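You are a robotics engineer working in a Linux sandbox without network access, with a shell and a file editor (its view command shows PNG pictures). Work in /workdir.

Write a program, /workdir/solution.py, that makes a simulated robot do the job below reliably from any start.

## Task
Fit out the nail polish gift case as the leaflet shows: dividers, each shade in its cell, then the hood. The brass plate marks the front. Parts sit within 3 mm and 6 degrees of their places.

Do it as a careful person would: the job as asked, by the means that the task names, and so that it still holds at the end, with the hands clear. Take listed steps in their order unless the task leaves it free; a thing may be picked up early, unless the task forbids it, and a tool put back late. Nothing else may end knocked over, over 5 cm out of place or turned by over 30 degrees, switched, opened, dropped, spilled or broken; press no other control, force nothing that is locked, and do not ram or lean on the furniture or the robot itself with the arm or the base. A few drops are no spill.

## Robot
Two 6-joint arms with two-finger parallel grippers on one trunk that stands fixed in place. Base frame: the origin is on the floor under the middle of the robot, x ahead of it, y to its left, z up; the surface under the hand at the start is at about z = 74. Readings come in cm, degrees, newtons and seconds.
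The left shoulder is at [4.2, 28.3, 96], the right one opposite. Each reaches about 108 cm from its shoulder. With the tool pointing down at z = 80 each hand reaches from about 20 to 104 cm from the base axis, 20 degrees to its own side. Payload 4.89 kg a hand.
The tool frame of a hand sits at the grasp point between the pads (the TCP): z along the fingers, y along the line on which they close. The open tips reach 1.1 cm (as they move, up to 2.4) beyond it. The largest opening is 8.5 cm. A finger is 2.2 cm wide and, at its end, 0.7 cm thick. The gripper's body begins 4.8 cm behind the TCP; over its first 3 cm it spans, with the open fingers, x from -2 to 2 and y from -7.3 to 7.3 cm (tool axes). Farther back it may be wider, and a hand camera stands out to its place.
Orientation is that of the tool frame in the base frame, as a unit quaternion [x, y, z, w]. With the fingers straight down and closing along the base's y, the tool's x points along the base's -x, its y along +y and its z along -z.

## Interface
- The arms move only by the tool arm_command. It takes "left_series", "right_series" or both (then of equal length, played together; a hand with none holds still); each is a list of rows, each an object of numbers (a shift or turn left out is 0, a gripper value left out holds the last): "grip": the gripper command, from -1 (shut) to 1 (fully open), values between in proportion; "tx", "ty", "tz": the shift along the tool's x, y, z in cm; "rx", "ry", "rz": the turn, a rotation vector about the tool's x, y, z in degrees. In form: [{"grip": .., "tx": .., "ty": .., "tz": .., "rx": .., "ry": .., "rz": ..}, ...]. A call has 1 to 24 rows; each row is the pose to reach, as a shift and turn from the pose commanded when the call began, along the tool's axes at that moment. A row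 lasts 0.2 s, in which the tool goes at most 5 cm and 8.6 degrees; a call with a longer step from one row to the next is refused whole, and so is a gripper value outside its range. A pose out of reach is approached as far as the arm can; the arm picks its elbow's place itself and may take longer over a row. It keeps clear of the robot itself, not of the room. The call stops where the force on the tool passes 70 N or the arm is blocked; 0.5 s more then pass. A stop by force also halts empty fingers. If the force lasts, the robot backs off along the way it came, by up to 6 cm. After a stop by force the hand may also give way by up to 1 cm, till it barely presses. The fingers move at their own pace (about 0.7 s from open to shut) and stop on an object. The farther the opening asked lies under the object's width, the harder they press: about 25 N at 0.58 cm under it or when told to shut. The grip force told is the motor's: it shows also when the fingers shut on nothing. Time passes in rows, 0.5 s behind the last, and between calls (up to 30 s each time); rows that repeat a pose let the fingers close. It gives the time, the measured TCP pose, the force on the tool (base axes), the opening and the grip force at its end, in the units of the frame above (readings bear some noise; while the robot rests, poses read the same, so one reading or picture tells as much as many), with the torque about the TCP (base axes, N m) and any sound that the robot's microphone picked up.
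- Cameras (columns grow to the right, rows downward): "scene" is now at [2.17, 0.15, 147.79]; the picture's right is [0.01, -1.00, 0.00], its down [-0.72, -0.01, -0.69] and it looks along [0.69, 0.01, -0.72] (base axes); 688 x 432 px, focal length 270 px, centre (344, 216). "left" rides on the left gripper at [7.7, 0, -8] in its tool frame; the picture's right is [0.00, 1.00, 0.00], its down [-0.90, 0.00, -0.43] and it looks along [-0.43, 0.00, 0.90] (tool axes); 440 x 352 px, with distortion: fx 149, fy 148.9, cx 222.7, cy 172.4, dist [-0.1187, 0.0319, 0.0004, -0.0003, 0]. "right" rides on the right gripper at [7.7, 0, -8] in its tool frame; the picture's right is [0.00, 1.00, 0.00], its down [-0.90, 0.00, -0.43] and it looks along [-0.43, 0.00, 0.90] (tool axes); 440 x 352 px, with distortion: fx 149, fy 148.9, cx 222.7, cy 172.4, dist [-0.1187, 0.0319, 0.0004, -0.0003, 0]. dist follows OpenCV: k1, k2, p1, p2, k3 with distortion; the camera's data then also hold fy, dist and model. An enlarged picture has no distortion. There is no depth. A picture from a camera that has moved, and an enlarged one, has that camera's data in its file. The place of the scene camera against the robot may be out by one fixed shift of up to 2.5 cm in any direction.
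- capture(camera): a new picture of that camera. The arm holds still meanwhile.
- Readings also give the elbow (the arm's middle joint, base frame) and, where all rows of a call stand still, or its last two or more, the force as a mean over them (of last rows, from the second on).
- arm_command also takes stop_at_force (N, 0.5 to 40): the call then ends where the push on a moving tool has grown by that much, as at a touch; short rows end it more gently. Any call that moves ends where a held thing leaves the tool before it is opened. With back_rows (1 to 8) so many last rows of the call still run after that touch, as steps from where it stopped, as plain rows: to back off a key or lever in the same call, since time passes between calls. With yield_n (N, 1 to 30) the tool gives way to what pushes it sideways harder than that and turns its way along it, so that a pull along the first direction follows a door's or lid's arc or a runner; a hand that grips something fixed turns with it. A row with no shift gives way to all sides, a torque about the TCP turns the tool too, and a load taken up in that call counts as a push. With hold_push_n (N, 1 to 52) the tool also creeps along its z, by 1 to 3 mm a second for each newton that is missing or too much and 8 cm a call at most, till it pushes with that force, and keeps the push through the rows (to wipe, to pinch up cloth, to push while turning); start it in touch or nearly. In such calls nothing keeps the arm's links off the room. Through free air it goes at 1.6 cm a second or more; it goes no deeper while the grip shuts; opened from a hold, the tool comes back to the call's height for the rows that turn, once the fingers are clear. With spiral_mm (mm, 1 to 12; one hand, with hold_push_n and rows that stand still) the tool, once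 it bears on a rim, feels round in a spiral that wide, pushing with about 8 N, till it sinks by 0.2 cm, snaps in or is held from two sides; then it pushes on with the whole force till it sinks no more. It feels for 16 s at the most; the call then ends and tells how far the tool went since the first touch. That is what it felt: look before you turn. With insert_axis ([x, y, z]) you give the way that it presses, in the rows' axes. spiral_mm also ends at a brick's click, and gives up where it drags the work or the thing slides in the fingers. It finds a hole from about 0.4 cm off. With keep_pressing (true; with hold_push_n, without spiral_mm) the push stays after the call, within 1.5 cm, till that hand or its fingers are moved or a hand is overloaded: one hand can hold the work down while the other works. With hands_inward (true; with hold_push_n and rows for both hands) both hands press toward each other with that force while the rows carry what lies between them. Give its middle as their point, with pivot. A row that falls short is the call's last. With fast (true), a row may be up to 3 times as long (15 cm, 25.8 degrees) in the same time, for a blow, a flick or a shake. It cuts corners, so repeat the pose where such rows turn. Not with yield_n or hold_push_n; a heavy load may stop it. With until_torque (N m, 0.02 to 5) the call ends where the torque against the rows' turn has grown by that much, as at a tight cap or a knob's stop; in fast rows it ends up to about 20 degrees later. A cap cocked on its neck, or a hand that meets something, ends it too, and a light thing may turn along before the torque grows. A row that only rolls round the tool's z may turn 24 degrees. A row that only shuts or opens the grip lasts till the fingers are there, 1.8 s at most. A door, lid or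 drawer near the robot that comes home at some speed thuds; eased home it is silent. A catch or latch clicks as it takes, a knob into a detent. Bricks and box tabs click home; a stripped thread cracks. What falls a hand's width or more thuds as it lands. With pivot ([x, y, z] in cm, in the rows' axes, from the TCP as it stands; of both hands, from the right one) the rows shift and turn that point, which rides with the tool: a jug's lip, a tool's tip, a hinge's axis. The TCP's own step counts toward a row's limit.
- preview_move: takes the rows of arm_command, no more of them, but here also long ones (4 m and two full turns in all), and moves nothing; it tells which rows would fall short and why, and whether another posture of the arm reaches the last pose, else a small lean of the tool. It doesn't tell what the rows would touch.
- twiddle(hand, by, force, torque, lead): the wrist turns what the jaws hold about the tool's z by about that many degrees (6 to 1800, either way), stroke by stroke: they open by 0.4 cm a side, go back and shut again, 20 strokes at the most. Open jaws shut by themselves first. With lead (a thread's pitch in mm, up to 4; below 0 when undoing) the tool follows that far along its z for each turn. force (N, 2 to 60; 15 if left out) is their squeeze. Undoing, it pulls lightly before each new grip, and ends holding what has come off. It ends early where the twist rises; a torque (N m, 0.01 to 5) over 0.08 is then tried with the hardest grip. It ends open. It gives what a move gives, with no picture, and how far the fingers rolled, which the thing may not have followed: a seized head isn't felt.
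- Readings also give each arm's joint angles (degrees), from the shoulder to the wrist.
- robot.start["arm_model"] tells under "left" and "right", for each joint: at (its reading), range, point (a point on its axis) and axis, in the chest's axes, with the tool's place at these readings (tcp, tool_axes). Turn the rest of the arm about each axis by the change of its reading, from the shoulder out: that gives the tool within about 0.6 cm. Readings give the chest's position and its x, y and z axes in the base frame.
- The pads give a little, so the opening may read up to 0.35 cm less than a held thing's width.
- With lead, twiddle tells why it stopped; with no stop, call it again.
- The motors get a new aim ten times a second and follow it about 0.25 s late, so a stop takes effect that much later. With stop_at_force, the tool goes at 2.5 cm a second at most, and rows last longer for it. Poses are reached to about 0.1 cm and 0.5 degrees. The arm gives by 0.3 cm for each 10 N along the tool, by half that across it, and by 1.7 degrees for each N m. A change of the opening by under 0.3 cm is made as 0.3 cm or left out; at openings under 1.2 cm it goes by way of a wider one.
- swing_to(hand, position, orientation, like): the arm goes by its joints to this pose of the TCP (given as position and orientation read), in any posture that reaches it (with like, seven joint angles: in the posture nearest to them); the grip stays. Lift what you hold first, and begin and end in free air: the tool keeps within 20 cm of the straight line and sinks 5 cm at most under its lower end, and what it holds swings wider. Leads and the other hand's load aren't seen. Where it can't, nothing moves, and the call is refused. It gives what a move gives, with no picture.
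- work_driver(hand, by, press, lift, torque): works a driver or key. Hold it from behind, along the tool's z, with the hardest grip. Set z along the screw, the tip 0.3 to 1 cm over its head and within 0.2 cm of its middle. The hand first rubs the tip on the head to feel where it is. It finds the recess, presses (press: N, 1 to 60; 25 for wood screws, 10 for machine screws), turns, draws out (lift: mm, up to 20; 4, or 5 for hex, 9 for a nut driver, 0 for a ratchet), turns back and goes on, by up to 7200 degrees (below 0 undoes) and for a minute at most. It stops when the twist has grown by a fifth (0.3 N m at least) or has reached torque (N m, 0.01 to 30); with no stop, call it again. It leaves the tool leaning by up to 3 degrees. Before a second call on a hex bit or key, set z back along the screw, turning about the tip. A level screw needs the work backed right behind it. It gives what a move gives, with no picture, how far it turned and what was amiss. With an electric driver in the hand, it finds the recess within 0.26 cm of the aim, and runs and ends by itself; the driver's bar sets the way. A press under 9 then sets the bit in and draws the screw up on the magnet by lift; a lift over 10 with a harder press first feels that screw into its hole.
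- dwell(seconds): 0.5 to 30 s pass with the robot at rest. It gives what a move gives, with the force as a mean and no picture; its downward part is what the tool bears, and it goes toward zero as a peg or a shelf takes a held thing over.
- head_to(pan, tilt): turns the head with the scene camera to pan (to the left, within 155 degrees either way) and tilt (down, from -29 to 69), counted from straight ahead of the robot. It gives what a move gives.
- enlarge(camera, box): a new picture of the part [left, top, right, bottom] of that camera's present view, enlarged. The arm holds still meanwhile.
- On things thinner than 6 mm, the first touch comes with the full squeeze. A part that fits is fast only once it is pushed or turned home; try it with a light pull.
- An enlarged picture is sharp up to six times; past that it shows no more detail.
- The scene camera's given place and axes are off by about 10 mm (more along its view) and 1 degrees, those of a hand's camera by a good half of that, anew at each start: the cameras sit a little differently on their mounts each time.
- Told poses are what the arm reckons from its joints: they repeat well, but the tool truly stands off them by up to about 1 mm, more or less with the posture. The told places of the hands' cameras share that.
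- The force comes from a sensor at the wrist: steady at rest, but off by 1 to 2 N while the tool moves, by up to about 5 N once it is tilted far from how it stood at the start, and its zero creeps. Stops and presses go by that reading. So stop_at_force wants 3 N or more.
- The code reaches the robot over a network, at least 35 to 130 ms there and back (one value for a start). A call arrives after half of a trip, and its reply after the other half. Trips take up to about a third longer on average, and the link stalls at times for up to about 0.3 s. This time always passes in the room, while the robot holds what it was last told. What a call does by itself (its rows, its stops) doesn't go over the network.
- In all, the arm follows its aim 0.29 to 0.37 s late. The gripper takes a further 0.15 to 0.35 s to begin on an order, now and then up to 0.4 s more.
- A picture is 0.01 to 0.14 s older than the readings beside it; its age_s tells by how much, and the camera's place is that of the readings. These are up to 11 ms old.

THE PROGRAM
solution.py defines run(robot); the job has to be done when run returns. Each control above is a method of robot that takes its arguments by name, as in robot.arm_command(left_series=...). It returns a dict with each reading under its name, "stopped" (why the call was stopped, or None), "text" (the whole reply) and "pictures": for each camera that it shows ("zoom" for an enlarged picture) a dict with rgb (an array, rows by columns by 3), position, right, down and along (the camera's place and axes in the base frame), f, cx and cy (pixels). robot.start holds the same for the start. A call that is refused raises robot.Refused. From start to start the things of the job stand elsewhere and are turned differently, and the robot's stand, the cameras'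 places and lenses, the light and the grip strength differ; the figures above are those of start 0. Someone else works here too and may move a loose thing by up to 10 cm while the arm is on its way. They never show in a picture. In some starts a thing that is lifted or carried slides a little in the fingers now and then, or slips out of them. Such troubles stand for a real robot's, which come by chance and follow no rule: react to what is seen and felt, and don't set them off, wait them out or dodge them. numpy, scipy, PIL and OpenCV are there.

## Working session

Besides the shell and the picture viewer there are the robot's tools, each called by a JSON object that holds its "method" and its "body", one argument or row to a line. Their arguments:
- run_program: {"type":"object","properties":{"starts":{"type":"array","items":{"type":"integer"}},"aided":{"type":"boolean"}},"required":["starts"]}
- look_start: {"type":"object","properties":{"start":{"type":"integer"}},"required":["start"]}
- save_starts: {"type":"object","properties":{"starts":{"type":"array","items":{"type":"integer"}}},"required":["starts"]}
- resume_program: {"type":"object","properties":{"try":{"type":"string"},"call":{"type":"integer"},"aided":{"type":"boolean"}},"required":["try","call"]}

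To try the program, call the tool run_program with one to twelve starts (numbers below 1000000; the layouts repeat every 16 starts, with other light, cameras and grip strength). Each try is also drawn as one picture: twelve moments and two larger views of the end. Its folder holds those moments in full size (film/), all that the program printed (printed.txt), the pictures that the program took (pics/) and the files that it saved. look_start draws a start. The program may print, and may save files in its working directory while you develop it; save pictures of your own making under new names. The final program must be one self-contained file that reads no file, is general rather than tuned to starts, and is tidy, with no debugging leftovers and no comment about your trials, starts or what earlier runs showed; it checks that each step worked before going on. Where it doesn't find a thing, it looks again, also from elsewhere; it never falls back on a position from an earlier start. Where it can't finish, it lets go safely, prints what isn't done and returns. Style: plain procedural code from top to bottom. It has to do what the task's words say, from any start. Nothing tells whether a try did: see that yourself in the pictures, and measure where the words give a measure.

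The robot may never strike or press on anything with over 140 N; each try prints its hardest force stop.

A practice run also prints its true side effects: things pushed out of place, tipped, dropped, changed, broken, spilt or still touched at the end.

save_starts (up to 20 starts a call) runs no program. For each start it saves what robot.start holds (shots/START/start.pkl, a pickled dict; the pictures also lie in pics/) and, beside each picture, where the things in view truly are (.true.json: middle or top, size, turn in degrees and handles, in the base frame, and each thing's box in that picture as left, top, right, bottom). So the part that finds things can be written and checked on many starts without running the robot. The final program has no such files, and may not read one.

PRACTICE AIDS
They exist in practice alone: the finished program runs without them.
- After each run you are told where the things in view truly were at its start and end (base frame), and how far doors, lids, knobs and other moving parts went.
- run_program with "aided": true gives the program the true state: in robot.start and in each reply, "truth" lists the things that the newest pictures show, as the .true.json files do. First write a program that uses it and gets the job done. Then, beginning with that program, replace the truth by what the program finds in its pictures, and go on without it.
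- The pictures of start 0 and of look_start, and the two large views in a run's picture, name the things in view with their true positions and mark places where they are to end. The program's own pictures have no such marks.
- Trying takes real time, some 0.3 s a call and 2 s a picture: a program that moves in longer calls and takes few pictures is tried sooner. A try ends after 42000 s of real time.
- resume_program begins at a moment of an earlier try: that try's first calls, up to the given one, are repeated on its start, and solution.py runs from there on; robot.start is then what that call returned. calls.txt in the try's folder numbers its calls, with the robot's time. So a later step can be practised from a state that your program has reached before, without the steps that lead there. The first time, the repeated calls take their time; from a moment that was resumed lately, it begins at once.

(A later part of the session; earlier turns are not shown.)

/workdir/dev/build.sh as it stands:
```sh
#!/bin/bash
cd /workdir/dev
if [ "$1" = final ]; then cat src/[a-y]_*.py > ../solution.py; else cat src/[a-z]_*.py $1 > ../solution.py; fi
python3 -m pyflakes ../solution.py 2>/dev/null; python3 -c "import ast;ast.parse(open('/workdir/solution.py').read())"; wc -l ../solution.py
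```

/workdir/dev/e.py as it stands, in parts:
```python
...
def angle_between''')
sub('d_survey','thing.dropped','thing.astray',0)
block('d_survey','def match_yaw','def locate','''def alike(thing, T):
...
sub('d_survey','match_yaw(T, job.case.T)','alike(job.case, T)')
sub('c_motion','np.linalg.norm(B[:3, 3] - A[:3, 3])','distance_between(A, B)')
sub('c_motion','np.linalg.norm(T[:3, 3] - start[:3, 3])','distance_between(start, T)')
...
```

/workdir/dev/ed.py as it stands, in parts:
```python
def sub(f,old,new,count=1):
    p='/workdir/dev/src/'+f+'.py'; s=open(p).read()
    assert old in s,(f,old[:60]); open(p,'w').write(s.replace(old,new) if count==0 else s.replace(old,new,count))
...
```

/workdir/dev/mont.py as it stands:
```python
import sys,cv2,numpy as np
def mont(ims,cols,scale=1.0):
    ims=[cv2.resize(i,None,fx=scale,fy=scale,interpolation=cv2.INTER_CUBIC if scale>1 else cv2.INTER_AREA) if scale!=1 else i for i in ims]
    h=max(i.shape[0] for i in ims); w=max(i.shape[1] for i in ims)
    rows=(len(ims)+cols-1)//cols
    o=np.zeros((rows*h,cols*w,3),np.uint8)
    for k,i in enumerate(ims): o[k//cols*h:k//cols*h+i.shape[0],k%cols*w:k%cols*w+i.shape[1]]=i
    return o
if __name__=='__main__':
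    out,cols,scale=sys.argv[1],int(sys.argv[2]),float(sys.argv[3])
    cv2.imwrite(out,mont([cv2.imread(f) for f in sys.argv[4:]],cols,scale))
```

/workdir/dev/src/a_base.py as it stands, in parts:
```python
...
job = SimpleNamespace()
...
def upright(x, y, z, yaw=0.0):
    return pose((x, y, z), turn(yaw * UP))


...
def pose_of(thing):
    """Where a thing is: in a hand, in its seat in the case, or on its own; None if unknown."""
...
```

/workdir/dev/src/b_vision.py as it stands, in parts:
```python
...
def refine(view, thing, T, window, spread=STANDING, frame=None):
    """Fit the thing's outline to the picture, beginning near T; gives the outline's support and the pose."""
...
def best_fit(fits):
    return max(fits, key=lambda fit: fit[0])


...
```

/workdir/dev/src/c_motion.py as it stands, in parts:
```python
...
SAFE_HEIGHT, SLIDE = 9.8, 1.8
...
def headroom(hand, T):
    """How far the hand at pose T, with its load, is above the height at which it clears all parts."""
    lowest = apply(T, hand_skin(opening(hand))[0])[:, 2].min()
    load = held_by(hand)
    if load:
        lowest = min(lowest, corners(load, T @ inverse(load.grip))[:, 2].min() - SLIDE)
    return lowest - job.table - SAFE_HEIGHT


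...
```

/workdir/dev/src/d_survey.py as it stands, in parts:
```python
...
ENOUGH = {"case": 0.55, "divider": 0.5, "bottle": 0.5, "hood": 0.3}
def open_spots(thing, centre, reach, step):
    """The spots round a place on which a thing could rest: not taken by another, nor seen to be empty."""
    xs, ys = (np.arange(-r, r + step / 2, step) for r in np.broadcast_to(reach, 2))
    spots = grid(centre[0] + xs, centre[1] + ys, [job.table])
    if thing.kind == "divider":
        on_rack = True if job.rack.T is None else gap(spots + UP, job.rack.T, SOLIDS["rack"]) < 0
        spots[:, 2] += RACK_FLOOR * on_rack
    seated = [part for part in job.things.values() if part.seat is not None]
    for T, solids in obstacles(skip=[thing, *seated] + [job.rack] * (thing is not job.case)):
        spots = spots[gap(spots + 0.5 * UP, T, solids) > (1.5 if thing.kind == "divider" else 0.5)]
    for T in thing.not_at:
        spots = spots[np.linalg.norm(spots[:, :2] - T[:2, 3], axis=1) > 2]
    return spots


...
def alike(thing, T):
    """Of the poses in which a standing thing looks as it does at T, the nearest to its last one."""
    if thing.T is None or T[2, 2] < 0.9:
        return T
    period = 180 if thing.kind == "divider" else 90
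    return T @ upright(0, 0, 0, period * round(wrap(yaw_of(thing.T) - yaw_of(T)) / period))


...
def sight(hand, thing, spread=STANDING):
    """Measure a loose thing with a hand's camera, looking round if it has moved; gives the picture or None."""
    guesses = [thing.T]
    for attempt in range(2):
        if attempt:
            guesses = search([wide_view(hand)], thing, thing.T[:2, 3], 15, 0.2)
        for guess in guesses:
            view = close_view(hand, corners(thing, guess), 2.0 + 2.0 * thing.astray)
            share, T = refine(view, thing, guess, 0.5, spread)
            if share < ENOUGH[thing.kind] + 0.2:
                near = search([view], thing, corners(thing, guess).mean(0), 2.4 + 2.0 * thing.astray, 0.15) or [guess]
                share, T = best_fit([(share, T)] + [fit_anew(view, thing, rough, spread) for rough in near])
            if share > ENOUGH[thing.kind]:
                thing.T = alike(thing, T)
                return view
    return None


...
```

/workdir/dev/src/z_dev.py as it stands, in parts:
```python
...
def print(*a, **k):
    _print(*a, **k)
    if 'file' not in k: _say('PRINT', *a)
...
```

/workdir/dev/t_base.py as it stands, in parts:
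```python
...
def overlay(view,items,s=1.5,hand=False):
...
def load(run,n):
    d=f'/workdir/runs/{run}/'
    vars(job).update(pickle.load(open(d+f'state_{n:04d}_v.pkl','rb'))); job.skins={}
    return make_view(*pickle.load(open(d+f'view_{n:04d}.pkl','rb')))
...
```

```bash
cd /workdir; cat dev/src/z_dev.py; cat dev/ed.py; cat dev/t_base.py
```

```text
# ---- DEV TAIL
import pickle, time, traceback
np.set_printoptions(suppress=True, precision=2, linewidth=170)
_D = SimpleNamespace(n=0, log=open('dev.txt', 'w'), truth={}, calls=0, stop=None)
def _say(*a):
    print(f"[{_D.calls} t{job.reading['time_s']:.0f}]", *a, file=_D.log, flush=True)
def _p(T):
    return 'None' if T is None else f"{T[:3,3]} yaw {yaw_of(T):.2f} tilt {np.degrees(np.arccos(min(1,abs(T[2,2])))):.2f}"
class _R:
    def __init__(s, r): s.r = r; s.start = r.start; s.Refused = r.Refused
    def __getattr__(s, k):
        def f(**kw):
            o = getattr(s.r, k)(**kw); _D.calls += 1
            if o.get('stopped'): _say('   STOP', k, o['stopped'][:100], [o.get(h + '_wrist_force') for h in HANDS if h + '_series' in kw])
            for l in o.get('text', '').split('\n'):
                if any(w in l for w in ('sound', 'heard', 'thud', 'click', 'spiral', 'short')) and 'truth' not in l: _say('   TEXT', l[:150])
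            if o.get('truth') and k in ('enlarge', 'capture'):
                _D.now = list(o['truth']); job.reading.update(o)
                held = [x for x in job.things.values() if x.hand]; ts = list(o['truth'])
                for x in held:
                    mine = [t for t in ts if x.kind in t['name'] and (x.kind != 'bottle' or x.paint in t['name'])]
                    mid = np.array([0, 0, {'divider': 1.5, 'bottle': 3.73, 'hood': 4.4}[x.kind]]); P = pose_of(x)
                    if mine:
                        t = min(mine, key=lambda t: np.linalg.norm(apply(P, mid) - t['centre'])); ts.remove(t)
                        _D.held = t['centre'] - apply(P, mid)
                        _say('   TRUE held', t['name'], 'true-est', _D.held, 'dyaw', round(wrap(t['yaw'] - yaw_of(P), 90), 1), 'tilt', t['tilt'])
                for t in ts:
                    c = np.array(t['centre']); prev = _D.truth.setdefault(t['name'], [])
                    if prev and min(np.linalg.norm(c - q) for q in prev) > 0.15: _say('   TRUE moved', t['name'], c, t['yaw'], t['tilt'], 'from', prev[-1])
                    if not prev or min(np.linalg.norm(c - q) for q in prev) > 0.15: prev.append(c)
            return o
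        return f
def _rel(o, thing):
    t = [t for t in getattr(_D, 'now', []) if t['name'] == 'gift case']
    if t and thing.hand and hasattr(_D, 'held'):
        e = _D.held - (np.array(t[0]['centre']) - apply(job.case.T, [0, 0, 1.6]))
        _say('  REL', thing.kind, thing.hand, 'tool-frame', *np.round(turn(-yaw_of(tool(thing.hand)) * UP) @ e, 3), 'tilt', round(np.degrees(np.arcsin(tool(thing.hand)[2, 0]))))
def _overlay(view, thing, T):
    im = np.clip(view.rgb[:, :, ::-1] * 150, 0, 255).astype(np.uint8).copy()
    m = edge_marks(view, thing, T, 0.08)
    for p in project(view, apply(T, outline(view, thing, T)[0]))[0]: cv2.circle(im, tuple(np.round(p * 16).astype(int)), 12, (255, 255, 0), -1, cv2.LINE_AA, 4)
    for p in (m.pixels if m else []): cv2.circle(im, tuple(np.round(p * 16).astype(int)), 12, (0, 0, 255), -1, cv2.LINE_AA, 4)
    return im
def _wrap(name, after=None, before=None):
    f = globals()[name]
    def g(*a, **k):
        if before: before(*a, **k)
        o = f(*a, **k)
        if after: after(o, *a, **k)
        return o
    globals()[name] = g
def _state(tag):
    d = {k: v for k, v in vars(job).items() if k not in ('robot', 'skins', 'reading')}
    d['reading'] = {k: v for k, v in job.reading.items() if k != 'pictures'}
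    d['truth'] = getattr(_D, 'now', None)
    pickle.dump(d, open(f'state_{_D.calls:04d}_{tag}.pkl', 'wb'))
def _mv(view, picture, camera):
    view.n = _D.calls
    pickle.dump((picture, camera), open(f'view_{_D.calls:04d}.pkl', 'wb')); _state('v')
def _ref(o, view, thing, T, window, *a, **k):
    if window != 0.7 or o[0] > 0.5: _say('     refine', getattr(thing, 'name', thing.kind), f'v{view.n} w{window} share {o[0]:.2f}', _p(o[1]), 'shift', (o[1] - T)[:3, 3], round(wrap(yaw_of(o[1]) - yaw_of(T)), 2))
    _D.view = view
def _shot(view, thing, tag=''):
    cv2.imwrite(f'o_{view.n:04d}_{thing.kind}{tag}.jpg', _overlay(view, thing, pose_of(thing)))
_wrap('make_view', _mv); _wrap('refine', _ref)
_wrap('best_spot', lambda o, view, stance, paint, *a: (view.camera != 'scene' or o[0] > 0.15) and _say('     scan', stance, paint, f'v{view.n} {o[0]:.2f}', _p(o[1])))
_wrap('sight', lambda o, hand, thing, *a: (_say('  sight', hand, thing.name, bool(o), _p(thing.T)), o and _shot(o, thing)))
_wrap('measure_divider', lambda o, thing, view: (_say('  grip foot in tool', inverse(thing.grip)[:3, 3], 'w', view.width), _shot(view, thing, '_held')))
_wrap('adjust_mount', lambda o, cam, *a: _say('MOUNT', cam, job.mount[cam][:3, 3], rotvec(job.mount[cam][:3, :3]), np.array(o), 'case', _p(job.case.T)))
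_wrap('survey', lambda o, *a: _say('SURVEY', '; '.join(f"{t.name} {None if t.T is None else t.T[:2,3].round(1)}" for t in job.parts + [job.rack])))
_wrap('turn_to_front', lambda o, *a: _say('FRONT', _p(job.case.T)))
_wrap('plan_pick', lambda o, thing, *a: _say('  plan', thing.name, o.hand, _p(o.take), 'cost', round(o.cost, 2)))
_wrap('feel', lambda o, hand, T, *a: o and _say('  touch', round(distance_between(T, tool(hand)), 2), job.reading[hand + '_wrist_force'], _p(tool(hand))))
_wrap('settle', lambda o, hand, T, foot, play: _say('  settled', (inverse(T @ foot) @ tool(hand) @ foot)[:3, 3], round(yaw_of(inverse(T @ foot) @ tool(hand) @ foot), 2)))
_wrap('close_on', lambda o, hand, thing: _say('  closed', opening(hand), job.reading[hand + '_gripper_force'], job.reading[hand + '_wrist_force']))
_wrap('check_below', _rel)
_wrap('shades_show', lambda o, hand: _say('  shades', o))
_wrap('press_home', lambda o, thing, seat: _say('HOME' if o else 'MISS', thing.name, (inverse(job.case.T @ seat) @ pose_of(thing))[:3, 3]))
_wrap('seen_in_seat', lambda o, hand, thing: (_say('SEAT', thing.name, o), _shot(_D.view, thing, '_seat')))
_wrap('set_down', lambda o, thing: _say('DOWN', thing.name, _p(thing.T)))
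_wrap('fit_part', None, lambda thing, *a: (_state('part'), _say('BEGIN', thing.name)))
_print = print
def print(*a, **k):
    _print(*a, **k)
    if 'file' not in k: _say('PRINT', *a)
_run = run
def run(robot):
    try: _run(_R(robot))
    except Exception: print(traceback.format_exc())
def sub(f,old,new,count=1):
    p='/workdir/dev/src/'+f+'.py'; s=open(p).read()
    assert old in s,(f,old[:60]); open(p,'w').write(s.replace(old,new) if count==0 else s.replace(old,new,count))
def block(f,a,b,new):
    p='/workdir/dev/src/'+f+'.py'; s=open(p).read()
    i=s.index(a); j=s.index(b,i+1) if b else len(s); open(p,'w').write(s[:i]+new+s[j:])
import sys,pickle,time
sys.path.insert(0,'/workdir/dev')
from mont import mont
import glob
src=''.join(open(f).read() for f in sorted(glob.glob('/workdir/dev/src/[a-y]_*.py')))
exec(compile(src,'sol','exec'))
np.set_printoptions(suppress=True,linewidth=170,precision=2)
def overlay(view,items,s=1.5,hand=False):
    im=np.clip(view.rgb[:,:,::-1]*150,0,255).astype(np.uint8); im=cv2.resize(im,None,fx=s,fy=s,interpolation=cv2.INTER_CUBIC)
    def dot(p,c):
        if abs(p).max()<5000: cv2.circle(im,tuple(np.round(((p+.5)*s-.5)*16).astype(int)),14,c,-1,cv2.LINE_AA,4)
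    for th,T in items:
        m=edge_marks(view,th,T,0.1)
        for p in project(view,apply(T,outline(view,th,T)[0]))[0]: dot(p,(255,255,0))
        if m:
            for p in m.pixels: dot(p,(0,0,255))
    if hand:
        for b in hand_solids(view.width)[:-2]:
            uv=project(view,apply(view.tool,b[:3]+grid(*[np.linspace(-1,1,5)]*3)*b[3:6]))[0]
            h=cv2.convexHull(np.clip(uv*s,-3000,3000).astype(np.int32)); cv2.polylines(im,[h],True,(0,255,0),1)
    return im
def load(run,n):
    d=f'/workdir/runs/{run}/'
    vars(job).update(pickle.load(open(d+f'state_{n:04d}_v.pkl','rb'))); job.skins={}
    return make_view(*pickle.load(open(d+f'view_{n:04d}.pkl','rb')))
def raw(run,n):
    return pickle.load(open(f'/workdir/runs/{run}/view_{n:04d}.pkl','rb'))[0]['rgb'][:,:,::-1].copy()
```

```bash
cd /workdir/dev; python3 - <<'E'
from ed import *
sub('c_motion','''    return lowest - job.table - SAFE_HEIGHT
''','''    hood = None if job.hood.hand else pose_of(job.hood)
    return lowest - SAFE_HEIGHT - (job.table if hood is None else max(job.table, hood[2, 3]))
''')
sub('d_survey','''            if share > ENOUGH[thing.kind]:
                thing.T = alike(thing, T)
''','''            if thing.kind == "divider":
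                # Its long edges fit anywhere along it, so its ends are sought from several places.
                share, T = best_fit(refine(view, thing, T @ upright(x, 0, 0), 0.5, spread) for x in (0, -0.8, 0.8, -1.6, 1.6))
            if share > ENOUGH[thing.kind]:
                thing.T = alike(thing, T)
''')
E
grep -n "refine.*divider" ../runs/011_start*/dev.txt | grep -v "w0.25" | head -80
```

```text
../runs/011_start10/dev.txt:94:[51 t98]      refine back pink divider v51 w0.5 share 1.00 [ 80.48 -22.    74.58] yaw 90.12 tilt 0.01 shift [0.05 0.06 0.  ] -1.88
../runs/011_start10/dev.txt:97:[53 t101]      refine back pink divider v53 w0.5 share 1.00 [ 80.46 -21.99  74.58] yaw 90.15 tilt 0.01 shift [-0.02  0.02 -0.  ] 0.04
../runs/011_start10/dev.txt:117:[72 t133]      refine back pink divider v72 w0.5 share 1.00 [72.9  -5.58 74.58] yaw 84.28 tilt 0.03 shift [ 0.08 -0.05  0.  ] 0.03
../runs/011_start10/dev.txt:121:[75 t136]      refine front pink divider v75 w0.5 share 1.00 [ 84.5  -22.    74.58] yaw 90.12 tilt 0.00 shift [-0.    0.07  0.  ] 2.12
../runs/011_start10/dev.txt:124:[77 t139]      refine front pink divider v77 w0.5 share 1.00 [ 84.5  -21.99  74.58] yaw 90.13 tilt 0.00 shift [ 0.    0.01 -0.  ] 0.01
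../runs/011_start10/dev.txt:144:[93 t168]      refine front pink divider v93 w0.5 share 1.00 [76.55 -5.93 74.56] yaw 84.47 tilt 0.07 shift [ 0.07 -0.03  0.  ] 0.18
../runs/011_start10/dev.txt:148:[96 t172]      refine left cream divider v96 w0.5 share 1.00 [ 92.49 -21.99  74.58] yaw 90.13 tilt 0.00 shift [ 0.15 -0.08  0.  ] 2.13
../runs/011_start10/dev.txt:151:[98 t176]      refine left cream divider v98 w0.5 share 1.00 [ 92.49 -21.99  74.59] yaw 90.11 tilt 0.00 shift [0.01 0.   0.01] -0.02
../runs/011_start10/dev.txt:171:[121 t214]      refine left cream divider v121 w0.5 share 1.00 [74.6  -7.55 74.58] yaw 174.51 tilt 0.04 shift [ 0.09 -0.03  0.  ] -0.03
../runs/011_start10/dev.txt:175:[124 t219]      refine right cream divider v124 w0.5 share 1.00 [ 88.5  -21.99  74.58] yaw 90.12 tilt 0.00 shift [0.1  0.26 0.  ] 2.12
../runs/011_start10/dev.txt:178:[126 t222]      refine right cream divider v126 w0.5 share 1.00 [ 88.46 -21.99  74.58] yaw 90.13 tilt 0.00 shift [-0.04 -0.01  0.01] 0.02
../runs/011_start10/dev.txt:198:[146 t256]      refine right cream divider v146 w0.5 share 1.00 [74.93 -3.86 74.55] yaw 174.61 tilt 0.05 shift [0.04 0.05 0.  ] 0.1
../runs/011_start12/dev.txt:97:[53 t98]      refine back pink divider v53 w0.5 share 0.98 [ 84.56 -31.98  74.7 ] yaw 90.03 tilt 0.00 shift [-0.09  0.09  0.  ] 2.03
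../runs/011_start12/dev.txt:100:[55 t101]      refine back pink divider v55 w0.5 share 0.98 [ 84.55 -32.06  74.7 ] yaw 89.97 tilt 0.00 shift [-0.   -0.08  0.  ] -0.07
../runs/011_start12/dev.txt:120:[71 t130]      refine back pink divider v71 w0.5 share 1.00 [ 69.99 -11.64  74.76] yaw 137.59 tilt 0.01 shift [-0.06  0.    0.  ] -0.07
../runs/011_start12/dev.txt:124:[74 t134]      refine front pink divider v74 w0.5 share 0.97 [ 80.54 -32.05  74.69] yaw 90.02 tilt 0.01 shift [-0.11  0.02  0.  ] -1.98
../runs/011_start12/dev.txt:127:[76 t137]      refine front pink divider v76 w0.5 share 0.98 [ 80.56 -31.99  74.7 ] yaw 90.00 tilt 0.00 shift [0.03 0.06 0.  ] -0.02
../runs/011_start12/dev.txt:147:[100 t175]      refine front pink divider v100 w0.5 share 1.00 [ 67.62 -14.34  74.76] yaw 137.32 tilt 0.02 shift [ 0.06 -0.03  0.  ] -0.32
../runs/011_start12/dev.txt:151:[103 t180]      refine left cream divider v103 w0.5 share 0.87 [ 88.54 -33.36  74.69] yaw 90.04 tilt 0.00 shift [-0.71 -0.61 -0.  ] -1.96
../runs/011_start12/dev.txt:154:[105 t183]      refine left cream divider v105 w0.5 share 0.86 [ 88.56 -33.34  74.7 ] yaw 90.02 tilt 0.00 shift [0.02 0.02 0.  ] -0.02
../runs/011_start12/dev.txt:221:[166 t290]      refine left cream divider v166 w0.5 share 0.88 [59.09  4.01 74.09] yaw -179.69 tilt 0.01 shift [ 0.03  0.06 -0.  ] 0.39
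../runs/011_start12/dev.txt:224:[168 t293]      refine left cream divider v168 w0.5 share 0.87 [59.09  4.03 74.09] yaw -179.68 tilt 0.01 shift [0.   0.02 0.  ] 0.01
../runs/011_start12/dev.txt:291:[233 t412]      refine left cream divider v233 w0.5 share 0.98 [58.23  3.97 74.1 ] yaw -179.44 tilt 0.01 shift [-0.78 -0.05  0.  ] 0.57
../runs/011_start12/dev.txt:294:[235 t415]      refine left cream divider v235 w0.5 share 1.00 [58.24  3.96 74.1 ] yaw -179.38 tilt 0.01 shift [ 0.01 -0.    0.  ] 0.06
../runs/011_start12/dev.txt:314:[253 t446]      refine left cream divider v253 w0.5 share 1.00 [ 67.47 -11.68  74.7 ] yaw -132.29 tilt 0.07 shift [-0.    0.02  0.01] 0.1
../runs/011_start12/dev.txt:318:[258 t458]      refine right cream divider v258 w0.5 share 0.98 [ 92.57 -32.06  74.69] yaw 90.04 tilt 0.01 shift [ 0.07 -0.13 -0.  ] -1.96
../runs/011_start12/dev.txt:321:[260 t461]      refine right cream divider v260 w0.5 share 0.98 [ 92.53 -31.98  74.7 ] yaw 90.02 tilt 0.01 shift [-0.04  0.08  0.01] -0.02
../runs/011_start12/dev.txt:341:[284 t500]      refine right cream divider v284 w0.5 share 1.00 [ 70.29 -14.13  74.78] yaw 47.42 tilt 0.09 shift [ 0.06 -0.02  0.  ] -0.1
../runs/011_start13/dev.txt:110:[55 t94]      refine back pink divider v55 w0.5 share 0.99 [ 75.44 -27.01  74.63] yaw 90.01 tilt 0.01 shift [0.06 0.24 0.01] 2.01
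../runs/011_start13/dev.txt:113:[57 t97]      refine back pink divider v57 w0.5 share 0.98 [ 75.47 -27.04  74.63] yaw 89.98 tilt 0.01 shift [ 0.03 -0.03  0.  ] -0.04
../runs/011_start13/dev.txt:133:[73 t127]      refine back pink divider v73 w0.5 share 1.00 [91.79 -8.33 74.69] yaw 167.55 tilt 0.02 shift [-0.07 -0.02  0.  ] -0.06
../runs/011_start13/dev.txt:137:[76 t132]      refine front pink divider v76 w0.5 share 0.97 [ 79.47 -27.    74.63] yaw 90.00 tilt 0.01 shift [0.09 0.25 0.  ] 2.0
../runs/011_start13/dev.txt:140:[78 t135]      refine front pink divider v78 w0.5 share 0.98 [ 79.46 -27.03  74.63] yaw 90.00 tilt 0.01 shift [-0.01 -0.03  0.  ] 0.01
../runs/011_start13/dev.txt:160:[100 t174]      refine front pink divider v100 w0.5 share 1.00 [ 91.01 -11.93  74.64] yaw 167.71 tilt 0.03 shift [-0.04 -0.05  0.  ] 0.02
../runs/011_start13/dev.txt:164:[104 t184]      refine left cream divider v104 w0.5 share 0.98 [ 87.42 -27.09  74.63] yaw 89.98 tilt 0.00 shift [0.04 0.08 0.  ] -2.02
../runs/011_start13/dev.txt:167:[106 t187]      refine left cream divider v106 w0.5 share 0.99 [ 87.39 -27.02  74.63] yaw 89.94 tilt 0.00 shift [-0.03  0.07  0.01] -0.04
../runs/011_start13/dev.txt:187:[125 t220]      refine left cream divider v125 w0.5 share 1.00 [89.63 -9.8  74.65] yaw 77.59 tilt 0.06 shift [-0.01 -0.06  0.  ] -0.18
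../runs/011_start13/dev.txt:191:[128 t224]      refine right cream divider v128 w0.5 share 0.98 [ 83.41 -27.01  74.62] yaw 90.00 tilt 0.00 shift [0.06 0.04 0.  ] 2.0
../runs/011_start13/dev.txt:194:[130 t227]      refine right cream divider v130 w0.5 share 0.98 [ 83.39 -27.02  74.63] yaw 89.99 tilt 0.00 shift [-0.03 -0.01  0.  ] -0.01
../runs/011_start13/dev.txt:214:[146 t257]      refine right cream divider v146 w0.5 share 1.00 [ 93.17 -10.52  74.68] yaw 77.71 tilt 0.07 shift [-0.01 -0.01  0.  ] -0.0
../runs/011_start5/dev.txt:112:[54 t100]      refine back pink divider v54 w0.5 share 1.00 [ 80.48 -31.99  74.62] yaw 89.92 tilt 0.00 shift [0.12 0.18 0.01] 1.92
../runs/011_start5/dev.txt:115:[56 t103]      refine back pink divider v56 w0.5 share 1.00 [ 80.49 -31.99  74.63] yaw 89.90 tilt 0.00 shift [0.01 0.01 0.  ] -0.02
../runs/011_start5/dev.txt:135:[74 t135]      refine back pink divider v74 w0.5 share 1.00 [ 69.83 -15.31  74.62] yaw 167.54 tilt 0.03 shift [ 0.02 -0.01  0.  ] -0.02
../runs/011_start5/dev.txt:139:[77 t140]      refine front pink divider v77 w0.5 share 0.98 [ 84.51 -31.98  74.62] yaw 89.91 tilt 0.00 shift [0.13 0.27 0.  ] 1.91
../runs/011_start5/dev.txt:142:[79 t143]      refine front pink divider v79 w0.5 share 1.00 [ 84.5  -32.    74.62] yaw 89.88 tilt 0.00 shift [-0.   -0.02  0.  ] -0.03
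../runs/011_start5/dev.txt:162:[96 t175]      refine front pink divider v96 w0.5 share 1.00 [ 70.52 -11.73  74.62] yaw 167.60 tilt 0.06 shift [-0.04  0.01  0.  ] 0.05
../runs/011_start5/dev.txt:166:[99 t180]      refine left cream divider v99 w0.5 share 0.98 [ 92.49 -32.05  74.62] yaw 89.93 tilt 0.00 shift [0.18 0.07 0.  ] 1.93
../runs/011_start5/dev.txt:169:[101 t183]      refine left cream divider v101 w0.5 share 1.00 [ 92.48 -31.99  74.63] yaw 89.95 tilt 0.00 shift [-0.01  0.07  0.01] 0.03
../runs/011_start5/dev.txt:189:[117 t213]      refine left cream divider v117 w0.5 share 1.00 [ 71.99 -13.91  74.65] yaw 77.64 tilt 0.04 shift [ 0.06 -0.03  0.  ] -0.03
../runs/011_start5/dev.txt:193:[120 t217]      refine right cream divider v120 w0.5 share 0.90 [ 88.49 -32.75  74.62] yaw 89.93 tilt 0.00 shift [-0.14  0.    0.  ] -2.07
../runs/011_start5/dev.txt:196:[122 t220]      refine right cream divider v122 w0.5 share 0.98 [ 88.5  -32.04  74.63] yaw 89.94 tilt 0.00 shift [0.01 0.71 0.01] 0.01
../runs/011_start5/dev.txt:201:[124 t222]      refine right cream divider v124 w0.5 share 0.98 [ 88.48 -31.96  74.63] yaw 89.93 tilt 0.00 shift [-0.02  0.08  0.  ] -0.01
../runs/011_start5/dev.txt:204:[126 t225]      refine right cream divider v126 w0.5 share 1.00 [ 88.47 -31.99  74.63] yaw 89.95 tilt 0.00 shift [-0.   -0.03  0.  ] 0.01
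../runs/011_start5/dev.txt:224:[142 t255]      refine right cream divider v142 w0.5 share 1.00 [ 68.44 -13.18  74.64] yaw 77.72 tilt 0.05 shift [ 0.01 -0.06  0.  ] 0.02
../runs/011_start8/dev.txt:98:[51 t94]      refine back pink divider v51 w0.5 share 0.99 [ 75.49 -16.94  74.66] yaw 90.10 tilt 0.00 shift [0.12 0.19 0.  ] 2.1
../runs/011_start8/dev.txt:101:[53 t97]      refine back pink divider v53 w0.5 share 0.99 [ 75.48 -16.96  74.66] yaw 90.14 tilt 0.01 shift [-0.01 -0.02  0.  ] 0.04
../runs/011_start8/dev.txt:121:[73 t132]      refine back pink divider v73 w0.5 share 1.00 [82.29  0.55 74.7 ] yaw 89.81 tilt 0.05 shift [ 0.07 -0.05  0.  ] -0.13
../runs/011_start8/dev.txt:125:[76 t136]      refine front pink divider v76 w0.5 share 0.97 [ 79.49 -16.95  74.66] yaw 90.11 tilt 0.00 shift [0.08 0.18 0.  ] 2.11
../runs/011_start8/dev.txt:128:[78 t139]      refine front pink divider v78 w0.5 share 0.99 [ 79.47 -16.97  74.66] yaw 90.18 tilt 0.01 shift [-0.02 -0.02  0.  ] 0.06
../runs/011_start8/dev.txt:148:[95 t170]      refine front pink divider v95 w0.5 share 1.00 [78.64  0.63 74.7 ] yaw 89.82 tilt 0.09 shift [0.01 0.03 0.  ] -0.01
../runs/011_start8/dev.txt:152:[98 t174]      refine left cream divider v98 w0.5 share 0.98 [ 87.48 -16.93  74.66] yaw 90.11 tilt 0.00 shift [-0.02  0.21  0.  ] 2.11
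../runs/011_start8/dev.txt:155:[100 t177]      refine left cream divider v100 w0.5 share 0.99 [ 87.49 -17.    74.66] yaw 90.21 tilt 0.01 shift [ 0.01 -0.07  0.  ] 0.1
../runs/011_start8/dev.txt:175:[117 t213]      refine left cream divider v117 w0.5 share 1.00 [80.53  2.42 74.7 ] yaw -0.43 tilt 0.07 shift [ 0.05 -0.02  0.  ] -0.23
../runs/011_start8/dev.txt:179:[120 t218]      refine right cream divider v120 w0.5 share 1.00 [ 83.56 -16.98  74.66] yaw 90.10 tilt 0.01 shift [-0.02  0.43  0.01] 2.1
../runs/011_start8/dev.txt:182:[122 t221]      refine right cream divider v122 w0.5 share 1.00 [ 83.53 -17.03  74.67] yaw 90.16 tilt 0.02 shift [-0.03 -0.05  0.01] 0.06
../runs/011_start8/dev.txt:202:[138 t252]      refine right cream divider v138 w0.5 share 1.00 [80.48 -1.22 74.72] yaw 179.74 tilt 0.08 shift [ 0.01 -0.01  0.  ] -0.06
```

```bash
cd /workdir/dev; cat > t_div2.py <<'E'
from t_base import *
ims=[]
for run,n,name in [('011_start12',103,'left cream divider'),('011_start12',105,'left cream divider'),('011_start12',166,'left cream divider'),('011_start12',168,'left cream divider'),('011_start5',120,'right cream divider')]:
    v=load(run,n); th=job.things[name]
    share,T=refine(v,th,th.T,0.5)
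    t=time.time()
    fits=[refine(v, th, T @ upright(x, 0, 0), 0.5) for x in (0, -0.8, 0.8, -1.6, 1.6)]
    print(run,n,round(share,2),T[:3,3],[(round(s,2),F[:2,3]) for s,F in fits],round(time.time()-t,2))
    ims.append(overlay(v,[(th,T)],1.0)); ims.append(overlay(v,[(th,best_fit(fits)[1])],1.0))
for i,im in enumerate(ims): cv2.imwrite(f'/tmp/d{i}.png',im)
mont('/tmp/m.png',4,1.0,[f'/tmp/d{i}.png' for i in range(8)]) if 0 else None
E
python3 t_div2.py; python3 mont.py /tmp/m.png 4 0.8 /tmp/d[0-7].png
```

```text
011_start12 103 0.87 [ 88.54 -33.36  74.69] [(np.float64(0.87), array([ 88.54, -32.88])), (np.float64(0.8), array([ 88.54, -34.03])), (np.float64(0.98), array([ 88.54, -32.06])), (np.float64(0.74), array([ 88.55, -34.73])), (np.float64(0.99), array([ 88.54, -31.98]))] 0.17
011_start12 105 0.86 [ 88.56 -33.34  74.7 ] [(np.float64(0.86), array([ 88.56, -33.35])), (np.float64(0.8), array([ 88.56, -33.97])), (np.float64(0.98), array([ 88.56, -31.94])), (np.float64(0.74), array([ 88.56, -34.63])), (np.float64(0.98), array([ 88.56, -31.94]))] 0.17
011_start12 166 0.88 [59.09  4.01 74.09] [(np.float64(0.89), array([59.07,  4.01])), (np.float64(0.83), array([59.68,  4.01])), (np.float64(0.98), array([58.04,  4.01])), (np.float64(0.72), array([60.94,  4.02])), (np.float64(0.98), array([57.96,  4.  ]))] 0.14
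011_start12 168 0.87 [59.09  4.03 74.09] [(np.float64(0.85), array([59.24,  4.03])), (np.float64(0.81), array([59.7 ,  4.04])), (np.float64(0.99), array([58.07,  4.03])), (np.float64(0.75), array([60.39,  4.04])), (np.float64(0.99), array([58.07,  4.03]))] 0.13
011_start5 120 0.9 [ 88.49 -32.75  74.62] [(np.float64(0.9), array([ 88.49, -32.75])), (np.float64(0.84), array([ 88.49, -33.45])), (np.float64(0.98), array([ 88.49, -31.94])), (np.float64(0.78), array([ 88.49, -34.1 ])), (np.float64(0.92), array([ 88.49, -31.15]))] 0.14
```

```bash
cd /workdir/dev; ./build.sh; cat > summ.sh <<'E'
#!/bin/bash
for d in /workdir/runs/$1_start*; do echo "== $(basename $d) $(tail -1 $d/dev.txt | cut -c1-60)"; grep -E "PRINT|MISS|DOWN|STOP.*(force|block)|TRUE moved" $d/dev.txt | grep -v "fitted out" | grep -vE "STOP.*(touch|grown)" | grep -v "TRUE moved" | cut -c1-170 | head -${2:-20}; done
E
chmod +x summ.sh; ./summ.sh 011 6
```

```text
1491 ../solution.py
== 011_start10 [395 t708] PRINT The gift case is fitted out.
[69 t126]    STOP arm_command stopped in row 15 (right hand): the force on the tool changed by as much as was asked; the commanded [[-0.5, 0.0, 1.0]]
[90 t162]    STOP arm_command stopped in row 15 (right hand): the force on the tool changed by as much as was asked; the commanded [[-0.5, 0.1, -0.2]]
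[118 t207]    STOP arm_command stopped in row 15 (right hand): the force on the tool changed by as much as was asked; the commanded [[-0.1, 1.1, 0.7]]
[143 t250]    STOP arm_command stopped in row 15 (right hand): the force on the tool changed by as much as was asked; the commanded [[-0.6, 0.6, 0.5]]
[165 t292]    STOP arm_command stopped in row 15 (left hand): the force on the tool changed by as much as was asked; the commanded  [[0.3, -0.6, 0.0]]
[186 t327]    STOP arm_command stopped in row 15 (left hand): the force on the tool changed by as much as was asked; the commanded  [[-0.1, -0.6, 0.0]]
== 011_start12 [517 t929] PRINT The gift case is fitted out.
[68 t123]    STOP arm_command stopped in row 14 (right hand): the force on the tool changed by as much as was asked; the commanded [[-0.9, 0.7, 1.4]]
[97 t169]    STOP arm_command stopped in row 15 (right hand): the force on the tool changed by as much as was asked; the commanded [[-0.4, 0.2, 1.4]]
[118 t205]    STOP arm_command stopped in row 8 (right hand): the force on the tool changed by as much as was asked; the commanded  [[0.2, -0.5, 1.0]]
[119 t209] MISS left cream divider [ 0.   -0.01  4.37]
[126 t219]    STOP arm_command stopped in row 5 (right hand): the force on the tool changed by as much as was asked; the commanded  [[0.1, -0.5, 0.8]]
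[127 t223] MISS left cream divider [0.04 0.04 4.45]
== 011_start13 [363 t636] PRINT The gift case is fitted out.
[70 t121]    STOP arm_command stopped in row 16 (right hand): the force on the tool changed by as much as was asked; the commanded [[0.2, -0.4, 0.3]]
[97 t167]    STOP arm_command stopped in row 16 (right hand): the force on the tool changed by as much as was asked; the commanded [[0.7, -0.7, 0.6]]
[122 t214]    STOP arm_command stopped in row 15 (right hand): the force on the tool changed by as much as was asked; the commanded [[0.2, 0.0, 0.9]]
[143 t250]    STOP arm_command stopped in row 16 (right hand): the force on the tool changed by as much as was asked; the commanded [[0.2, -0.3, 1.2]]
[167 t290]    STOP arm_command stopped in row 16 (right hand): the force on the tool changed by as much as was asked; the commanded [[0.8, -1.5, 2.1]]
[187 t325]    STOP arm_command stopped in row 16 (right hand): the force on the tool changed by as much as was asked; the commanded [[0.5, -0.9, 0.7]]
== 011_start5 [372 t680] PRINT The gift case is fitted out.
[71 t129]    STOP arm_command stopped in row 15 (right hand): the force on the tool changed by as much as was asked; the commanded [[-0.1, 0.5, 0.3]]
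[93 t168]    STOP arm_command stopped in row 15 (right hand): the force on the tool changed by as much as was asked; the commanded [[0.4, 0.1, 0.1]]
[114 t206]    STOP arm_command stopped in row 15 (right hand): the force on the tool changed by as much as was asked; the commanded [[-0.5, 0.1, 0.5]]
[122 t220] PRINT right cream divider: it has moved
[139 t248]    STOP arm_command stopped in row 15 (right hand): the force on the tool changed by as much as was asked; the commanded [[0.2, -0.1, 1.3]]
[160 t286]    STOP arm_command stopped in row 14 (right hand): the force on the tool changed by as much as was asked; the commanded [[-0.3, -1.3, 0.8]]
== 011_start8 [359 t653] PRINT The gift case is fitted out.
[70 t126]    STOP arm_command stopped in row 15 (right hand): the force on the tool changed by as much as was asked; the commanded [[-0.1, 0.3, 0.4]]
[92 t163]    STOP arm_command stopped in row 16 (right hand): the force on the tool changed by as much as was asked; the commanded [[0.5, 0.0, 0.9]]
[114 t206]    STOP arm_command stopped in row 16 (right hand): the force on the tool changed by as much as was asked; the commanded [[0.7, -0.2, 0.6]]
[135 t245]    STOP arm_command stopped in row 16 (right hand): the force on the tool changed by as much as was asked; the commanded [[0.3, 0.0, 0.8]]
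[159 t291]    STOP arm_command stopped in row 16 (right hand): the force on the tool changed by as much as was asked; the commanded [[1.0, 0.5, 0.2]]
[185 t339]    STOP arm_command stopped in row 15 (left hand): the force on the tool changed by as much as was asked; the commanded  [[0.6, 0.1, -0.3]]
```

{"method": "run_program", "body": {
  "starts": [27,30,31,16,17,18],
  "aided": true
}}

```text
start 27: the program ran to its end; ended at 759 s after 409 calls; force stops 0; side effects: none; picture: runs/012_start27/film.png
truly, at the start (base frame, cm): gift case middle [77.3, -2.1, 75.6], turned -91.0 degrees; pink divider middle [70.5, -22.0, 76.1], turned -90.0 degrees; pink divider middle [74.5, -22.0, 76.1], turned -90.0 degrees; cream divider middle [78.5, -22.0, 76.1], turned -90.0 degrees; cream divider middle [82.5, -22.0, 76.1], turned -90.0 degrees; red polish bottle middle [83.5, 19.1, 77.7], turned 105.0 degrees; orange polish bottle middle [82.5, 29.8, 77.7], turned -10.0 degrees; yellow polish bottle middle [84.3, 8.0, 77.7], turned -109.0 degrees; pink polish bottle middle [68.1, 21.6, 77.7], turned -152.0 degrees; white polish bottle middle [54.2, -1.7, 77.7], turned -50.0 degrees; green polish bottle middle [60.6, -2.5, 77.7], turned -22.0 degrees; purple polish bottle middle [66.4, 11.9, 77.7], turned -102.0 degrees; blue polish bottle middle [91.9, 23.4, 77.7], turned -35.0 degrees; teal polish bottle middle [89.2, -10.0, 77.7], turned 5.0 degrees; clear hood middle [78.0, -43.3, 78.4], turned 18.0 degrees
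truly, at the end (base frame, cm): gift case middle [76.6, -2.2, 75.6], turned -92.0 degrees; pink divider middle [78.5, -2.3, 76.1], turned -91.0 degrees; pink divider middle [74.9, -2.2, 76.1], turned -92.0 degrees; cream divider middle [76.6, -4.1, 76.1], turned -2.0 degrees; cream divider middle [76.7, -0.4, 76.1], turned -2.0 degrees; red polish bottle middle [80.3, 1.3, 78.3], turned 88.0 degrees; orange polish bottle middle [80.2, -2.4, 78.3], turned 1.0 degrees; yellow polish bottle middle [80.1, -6.0, 78.3], turned -93.0 degrees; pink polish bottle middle [76.7, 1.4, 78.3], turned 178.0 degrees; white polish bottle middle [76.6, -2.1, 78.3], turned -92.0 degrees; green polish bottle middle [76.6, -5.9, 78.3], turned -2.0 degrees; purple polish bottle middle [73.1, 1.4, 78.3], turned -91.0 degrees; blue polish bottle middle [73.0, -2.2, 78.3], turned -4.0 degrees; teal polish bottle middle [72.9, -5.7, 78.3], turned 0.0 degrees; clear hood middle [76.6, -2.2, 80.6], turned -2.0 degrees
orange polish: it does not go into its seat
The gift case is fitted out.

start 30: the program ran to its end; ended at 664 s after 361 calls; force stops 0; side effects: none; picture: runs/012_start30/film.png
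truly, at the start (base frame, cm): gift case middle [64.2, -6.3, 75.6], turned 29.0 degrees; pink divider middle [70.5, -27.0, 76.1], turned -90.0 degrees; pink divider middle [74.5, -27.0, 76.1], turned -90.0 degrees; cream divider middle [78.5, -27.0, 76.1], turned -90.0 degrees; cream divider middle [82.5, -27.0, 76.1], turned -90.0 degrees; red polish bottle middle [78.3, -12.4, 77.7], turned -153.0 degrees; orange polish bottle middle [69.8, 26.2, 77.7], turned -105.0 degrees; yellow polish bottle middle [78.8, 7.8, 77.7], turned -71.0 degrees; pink polish bottle middle [79.8, 1.0, 77.7], turned 41.0 degrees; white polish bottle middle [77.6, 14.5, 77.7], turned -27.0 degrees; green polish bottle middle [91.0, -3.7, 77.7], turned -76.0 degrees; purple polish bottle middle [89.1, -11.5, 77.7], turned 21.0 degrees; blue polish bottle middle [81.1, -6.0, 77.7], turned -69.0 degrees; teal polish bottle middle [53.4, 9.4, 77.7], turned 156.0 degrees; clear hood middle [72.4, -46.1, 78.4], turned -136.0 degrees
truly, at the end (base frame, cm): gift case middle [64.2, -6.2, 75.6], turned 29.0 degrees; pink divider middle [63.4, -4.6, 76.1], turned 29.0 degrees; pink divider middle [65.1, -7.8, 76.1], turned -151.0 degrees; cream divider middle [62.7, -7.1, 76.1], turned -61.0 degrees; cream divider middle [65.8, -5.3, 76.1], turned -61.0 degrees; red polish bottle middle [59.2, -4.8, 78.3], turned -150.0 degrees; orange polish bottle middle [62.5, -3.0, 78.3], turned -62.0 degrees; yellow polish bottle middle [65.6, -1.2, 78.3], turned -61.0 degrees; pink polish bottle middle [61.0, -8.0, 78.3], turned 29.0 degrees; white polish bottle middle [64.2, -6.2, 78.3], turned -61.0 degrees; green polish bottle middle [67.5, -4.4, 78.3], turned -61.0 degrees; purple polish bottle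 middle [62.8, -11.1, 78.3], turned 28.0 degrees; blue polish bottle middle [66.0, -9.4, 78.3], turned -60.0 degrees; teal polish bottle middle [69.2, -7.6, 78.3], turned 121.0 degrees; clear hood middle [64.2, -6.2, 80.6], turned -151.0 degrees
The gift case is fitted out.

start 31: the program ran to its end; ended at 666 s after 359 calls; force stops 0; side effects: none; picture: runs/012_start31/film.png
truly, at the start (base frame, cm): gift case middle [72.3, 0.3, 75.6], turned -109.0 degrees; pink divider middle [70.5, -17.0, 76.1], turned -90.0 degrees; pink divider middle [74.5, -17.0, 76.1], turned -90.0 degrees; cream divider middle [78.5, -17.0, 76.1], turned -90.0 degrees; cream divider middle [82.5, -17.0, 76.1], turned -90.0 degrees; red polish bottle middle [89.6, 3.6, 77.7], turned 150.0 degrees; orange polish bottle middle [80.3, 11.8, 77.7], turned -81.0 degrees; yellow polish bottle middle [87.0, -11.4, 77.7], turned 137.0 degrees; pink polish bottle middle [57.7, 13.0, 77.7], turned -65.0 degrees; white polish bottle middle [84.4, 6.7, 77.7], turned 99.0 degrees; green polish bottle middle [69.5, 21.6, 77.7], turned -150.0 degrees; purple polish bottle middle [64.8, 15.4, 77.7], turned 99.0 degrees; blue polish bottle middle [57.7, -9.0, 77.7], turned -49.0 degrees; teal polish bottle middle [85.3, 19.8, 77.7], turned -30.0 degrees; clear hood middle [89.8, -37.9, 78.4], turned -163.0 degrees
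truly, at the end (base frame, cm): gift case middle [72.4, 0.3, 75.6], turned -109.0 degrees; pink divider middle [74.1, -0.3, 76.1], turned -110.0 degrees; pink divider middle [70.7, 0.9, 76.1], turned -110.0 degrees; cream divider middle [71.7, -1.5, 76.1], turned -19.0 degrees; cream divider middle [73.0, 2.0, 76.1], turned -19.0 degrees; red polish bottle middle [77.1, 2.5, 78.3], turned 161.0 degrees; orange polish bottle middle [75.8, -1.0, 78.3], turned -110.0 degrees; yellow polish bottle middle [74.5, -4.3, 78.3], turned 161.0 degrees; pink polish bottle middle [73.6, 3.8, 78.3], turned -110.0 degrees; white polish bottle middle [72.4, 0.3, 78.3], turned 73.0 degrees; green polish bottle middle [71.1, -3.3, 78.3], turned -110.0 degrees; purple polish bottle middle [70.2, 4.9, 78.3], turned 70.0 degrees; blue polish bottle middle [68.8, 1.4, 78.3], turned -19.0 degrees; teal polish bottle middle [67.7, -1.9, 78.3], turned -20.0 degrees; clear hood middle [72.4, 0.3, 80.6], turned 160.0 degrees
The gift case is fitted out.

start 16: the program ran to its end; ended at 675 s after 362 calls; force stops 0; side effects: none; picture: runs/012_start16/film.png
truly, at the start (base frame, cm): gift case middle [63.4, 1.9, 75.6], turned 87.0 degrees; pink divider middle [70.5, -17.0, 76.1], turned -90.0 degrees; pink divider middle [74.5, -17.0, 76.1], turned -90.0 degrees; cream divider middle [78.5, -17.0, 76.1], turned -90.0 degrees; cream divider middle [82.5, -17.0, 76.1], turned -90.0 degrees; red polish bottle middle [84.6, 29.0, 77.7], turned 91.0 degrees; orange polish bottle middle [84.8, -6.5, 77.7], turned 173.0 degrees; yellow polish bottle middle [55.5, -15.3, 77.7], turned -153.0 degrees; pink polish bottle middle [60.2, 28.7, 77.7], turned -23.0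 degrees; white polish bottle middle [72.6, 38.8, 77.7], turned -17.0 degrees; green polish bottle middle [76.0, 7.2, 77.7], turned 124.0 degrees; purple polish bottle middle [92.2, 11.1, 77.7], turned -153.0 degrees; blue polish bottle middle [82.5, 21.2, 77.7], turned 107.0 degrees; teal polish bottle middle [63.7, 16.8, 77.7], turned 32.0 degrees; clear hood middle [81.4, -37.3, 78.4], turned -133.0 degrees
truly, at the end (base frame, cm): gift case middle [63.4, 1.8, 75.6], turned 87.0 degrees; pink divider middle [61.5, 1.9, 76.1], turned -93.0 degrees; pink divider middle [65.2, 1.7, 76.1], turned -93.0 degrees; cream divider middle [63.5, 3.6, 76.1], turned -3.0 degrees; cream divider middle [63.3, 0.0, 76.1], turned -3.0 degrees; red polish bottle middle [59.5, -1.7, 78.3], turned 87.0 degrees; orange polish bottle middle [59.8, 2.0, 78.3], turned 175.0 degrees; yellow polish bottle middle [60.0, 5.7, 78.3], turned 177.0 degrees; pink polish bottle middle [63.2, -1.8, 78.3], turned -3.0 degrees; white polish bottle middle [63.3, 1.8, 78.3], turned -3.0 degrees; green polish bottle middle [63.5, 5.3, 78.3], turned 90.0 degrees; purple polish bottle middle [66.8, -2.0, 78.3], turned 177.0 degrees; blue polish bottle middle [67.0, 1.6, 78.3], turned 91.0 degrees; teal polish bottle middle [67.1, 5.2, 78.3], turned -1.0 degrees; clear hood middle [63.4, 1.8, 80.6], turned -93.0 degrees
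The gift case is fitted out.

start 17: the program ran to its end; ended at 647 s after 350 calls; force stops 0; side effects: none; picture: runs/012_start17/film.png
truly, at the start (base frame, cm): gift case middle [74.3, -0.2, 75.6], turned -94.0 degrees; pink divider middle [70.5, -17.0, 76.1], turned -90.0 degrees; pink divider middle [74.5, -17.0, 76.1], turned -90.0 degrees; cream divider middle [78.5, -17.0, 76.1], turned -90.0 degrees; cream divider middle [82.5, -17.0, 76.1], turned -90.0 degrees; red polish bottle middle [85.8, 7.5, 77.7], turned 175.0 degrees; orange polish bottle middle [91.1, -10.4, 77.7], turned 32.0 degrees; yellow polish bottle middle [61.7, -10.2, 77.7], turned 51.0 degrees; pink polish bottle middle [68.9, 16.8, 77.7], turned -3.0 degrees; white polish bottle middle [77.9, 23.3, 77.7], turned -97.0 degrees; green polish bottle middle [61.1, 21.2, 77.7], turned -117.0 degrees; purple polish bottle middle [81.7, 32.0, 77.7], turned 147.0 degrees; blue polish bottle middle [83.8, 38.4, 77.7], turned 26.0 degrees; teal polish bottle middle [74.7, 30.1, 77.7], turned -174.0 degrees; clear hood middle [62.3, -31.5, 78.4], turned -84.0 degrees
truly, at the end (base frame, cm): gift case middle [74.3, -0.2, 75.6], turned -94.0 degrees; pink divider middle [76.1, -0.3, 76.1], turned -93.0 degrees; pink divider middle [72.5, -0.1, 76.1], turned -93.0 degrees; cream divider middle [74.3, -2.0, 76.1], turned -4.0 degrees; cream divider middle [74.4, 1.6, 76.1], turned -3.0 degrees; red polish bottle middle [78.1, 3.2, 78.3], turned 176.0 degrees; orange polish bottle middle [78.0, -0.4, 78.3], turned -3.0 degrees; yellow polish bottle middle [77.7, -4.1, 78.3], turned 86.0 degrees; pink polish bottle middle [74.5, 3.5, 78.3], turned -3.0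 degrees; white polish bottle middle [74.2, -0.2, 78.3], turned -94.0 degrees; green polish bottle middle [74.1, -3.8, 78.3], turned -94.0 degrees; purple polish bottle middle [70.8, 3.6, 78.3], turned 176.0 degrees; blue polish bottle middle [70.6, 0.0, 78.3], turned -3.0 degrees; teal polish bottle middle [70.4, -3.7, 78.3], turned 175.0 degrees; clear hood middle [74.4, -0.2, 80.6], turned -94.0 degrees
The gift case is fitted out.

start 18: the program ran to its end; ended at 777 s after 436 calls; force stops 0; side effects: none; picture: runs/012_start18/film.png
truly, at the start (base frame, cm): gift case middle [75.7, -0.2, 75.6], turned 98.0 degrees; pink divider middle [75.5, -17.0, 76.1], turned -90.0 degrees; pink divider middle [79.5, -17.0, 76.1], turned -90.0 degrees; cream divider middle [83.5, -17.0, 76.1], turned -90.0 degrees; cream divider middle [87.5, -17.0, 76.1], turned -90.0 degrees; red polish bottle middle [74.8, 14.2, 77.7], turned 18.0 degrees; orange polish bottle middle [85.9, 19.1, 77.7], turned -4.0 degrees; yellow polish bottle middle [68.5, -21.3, 77.7], turned -100.0 degrees; pink polish bottle middle [90.3, -1.5, 77.7], turned 100.0 degrees; white polish bottle middle [89.9, 9.3, 77.7], turned -70.0 degrees; green polish bottle middle [61.9, 16.1, 77.7], turned -7.0 degrees; purple polish bottle middle [67.5, 32.3, 77.7], turned 11.0 degrees; blue polish bottle middle [76.7, 32.0, 77.7], turned -177.0 degrees; teal polish bottle middle [94.5, 25.2, 77.7], turned 84.0 degrees; clear hood middle [79.4, -33.7, 78.4], turned 156.0 degrees
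truly, at the end (base frame, cm): gift case middle [75.7, -0.2, 75.6], turned 98.0 degrees; pink divider middle [73.9, -0.4, 76.1], turned -82.0 degrees; pink divider middle [77.5, 0.0, 76.1], turned -82.0 degrees; cream divider middle [75.4, 1.6, 76.1], turned -172.0 degrees; cream divider middle [76.0, -2.0, 76.1], turned 8.0 degrees; red polish bottle middle [72.5, -4.2, 78.3], turned 8.0 degrees; orange polish bottle middle [72.1, -0.7, 78.3], turned 8.0 degrees; yellow polish bottle middle [71.7, 2.9, 78.3], turned -82.0 degrees; pink polish bottle middle [76.2, -3.8, 78.3], turned 98.0 degrees; white polish bottle middle [75.6, -0.2, 78.3], turned -82.0 degrees; green polish bottle middle [75.3, 3.5, 78.3], turned -173.0 degrees; purple polish bottle middle [79.8, -3.3, 78.3], turned 8.0 degrees; blue polish bottle middle [79.3, 0.2, 78.3], turned -173.0 degrees; teal polish bottle middle [78.8, 3.9, 78.3], turned 98.0 degrees; clear hood middle [75.7, -0.1, 80.6], turned -172.0 degrees
green polish: the left hand was stopped: stopped in row 7 (left hand): the held thing left the tool; the commanded pose is now the measured one
blue polish: the left hand was stopped: stopped in row 6 (left hand): the held thing left the tool; the commanded pose is now the measured one
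hood: it does not go into its seat
The gift case is fitted out.
```

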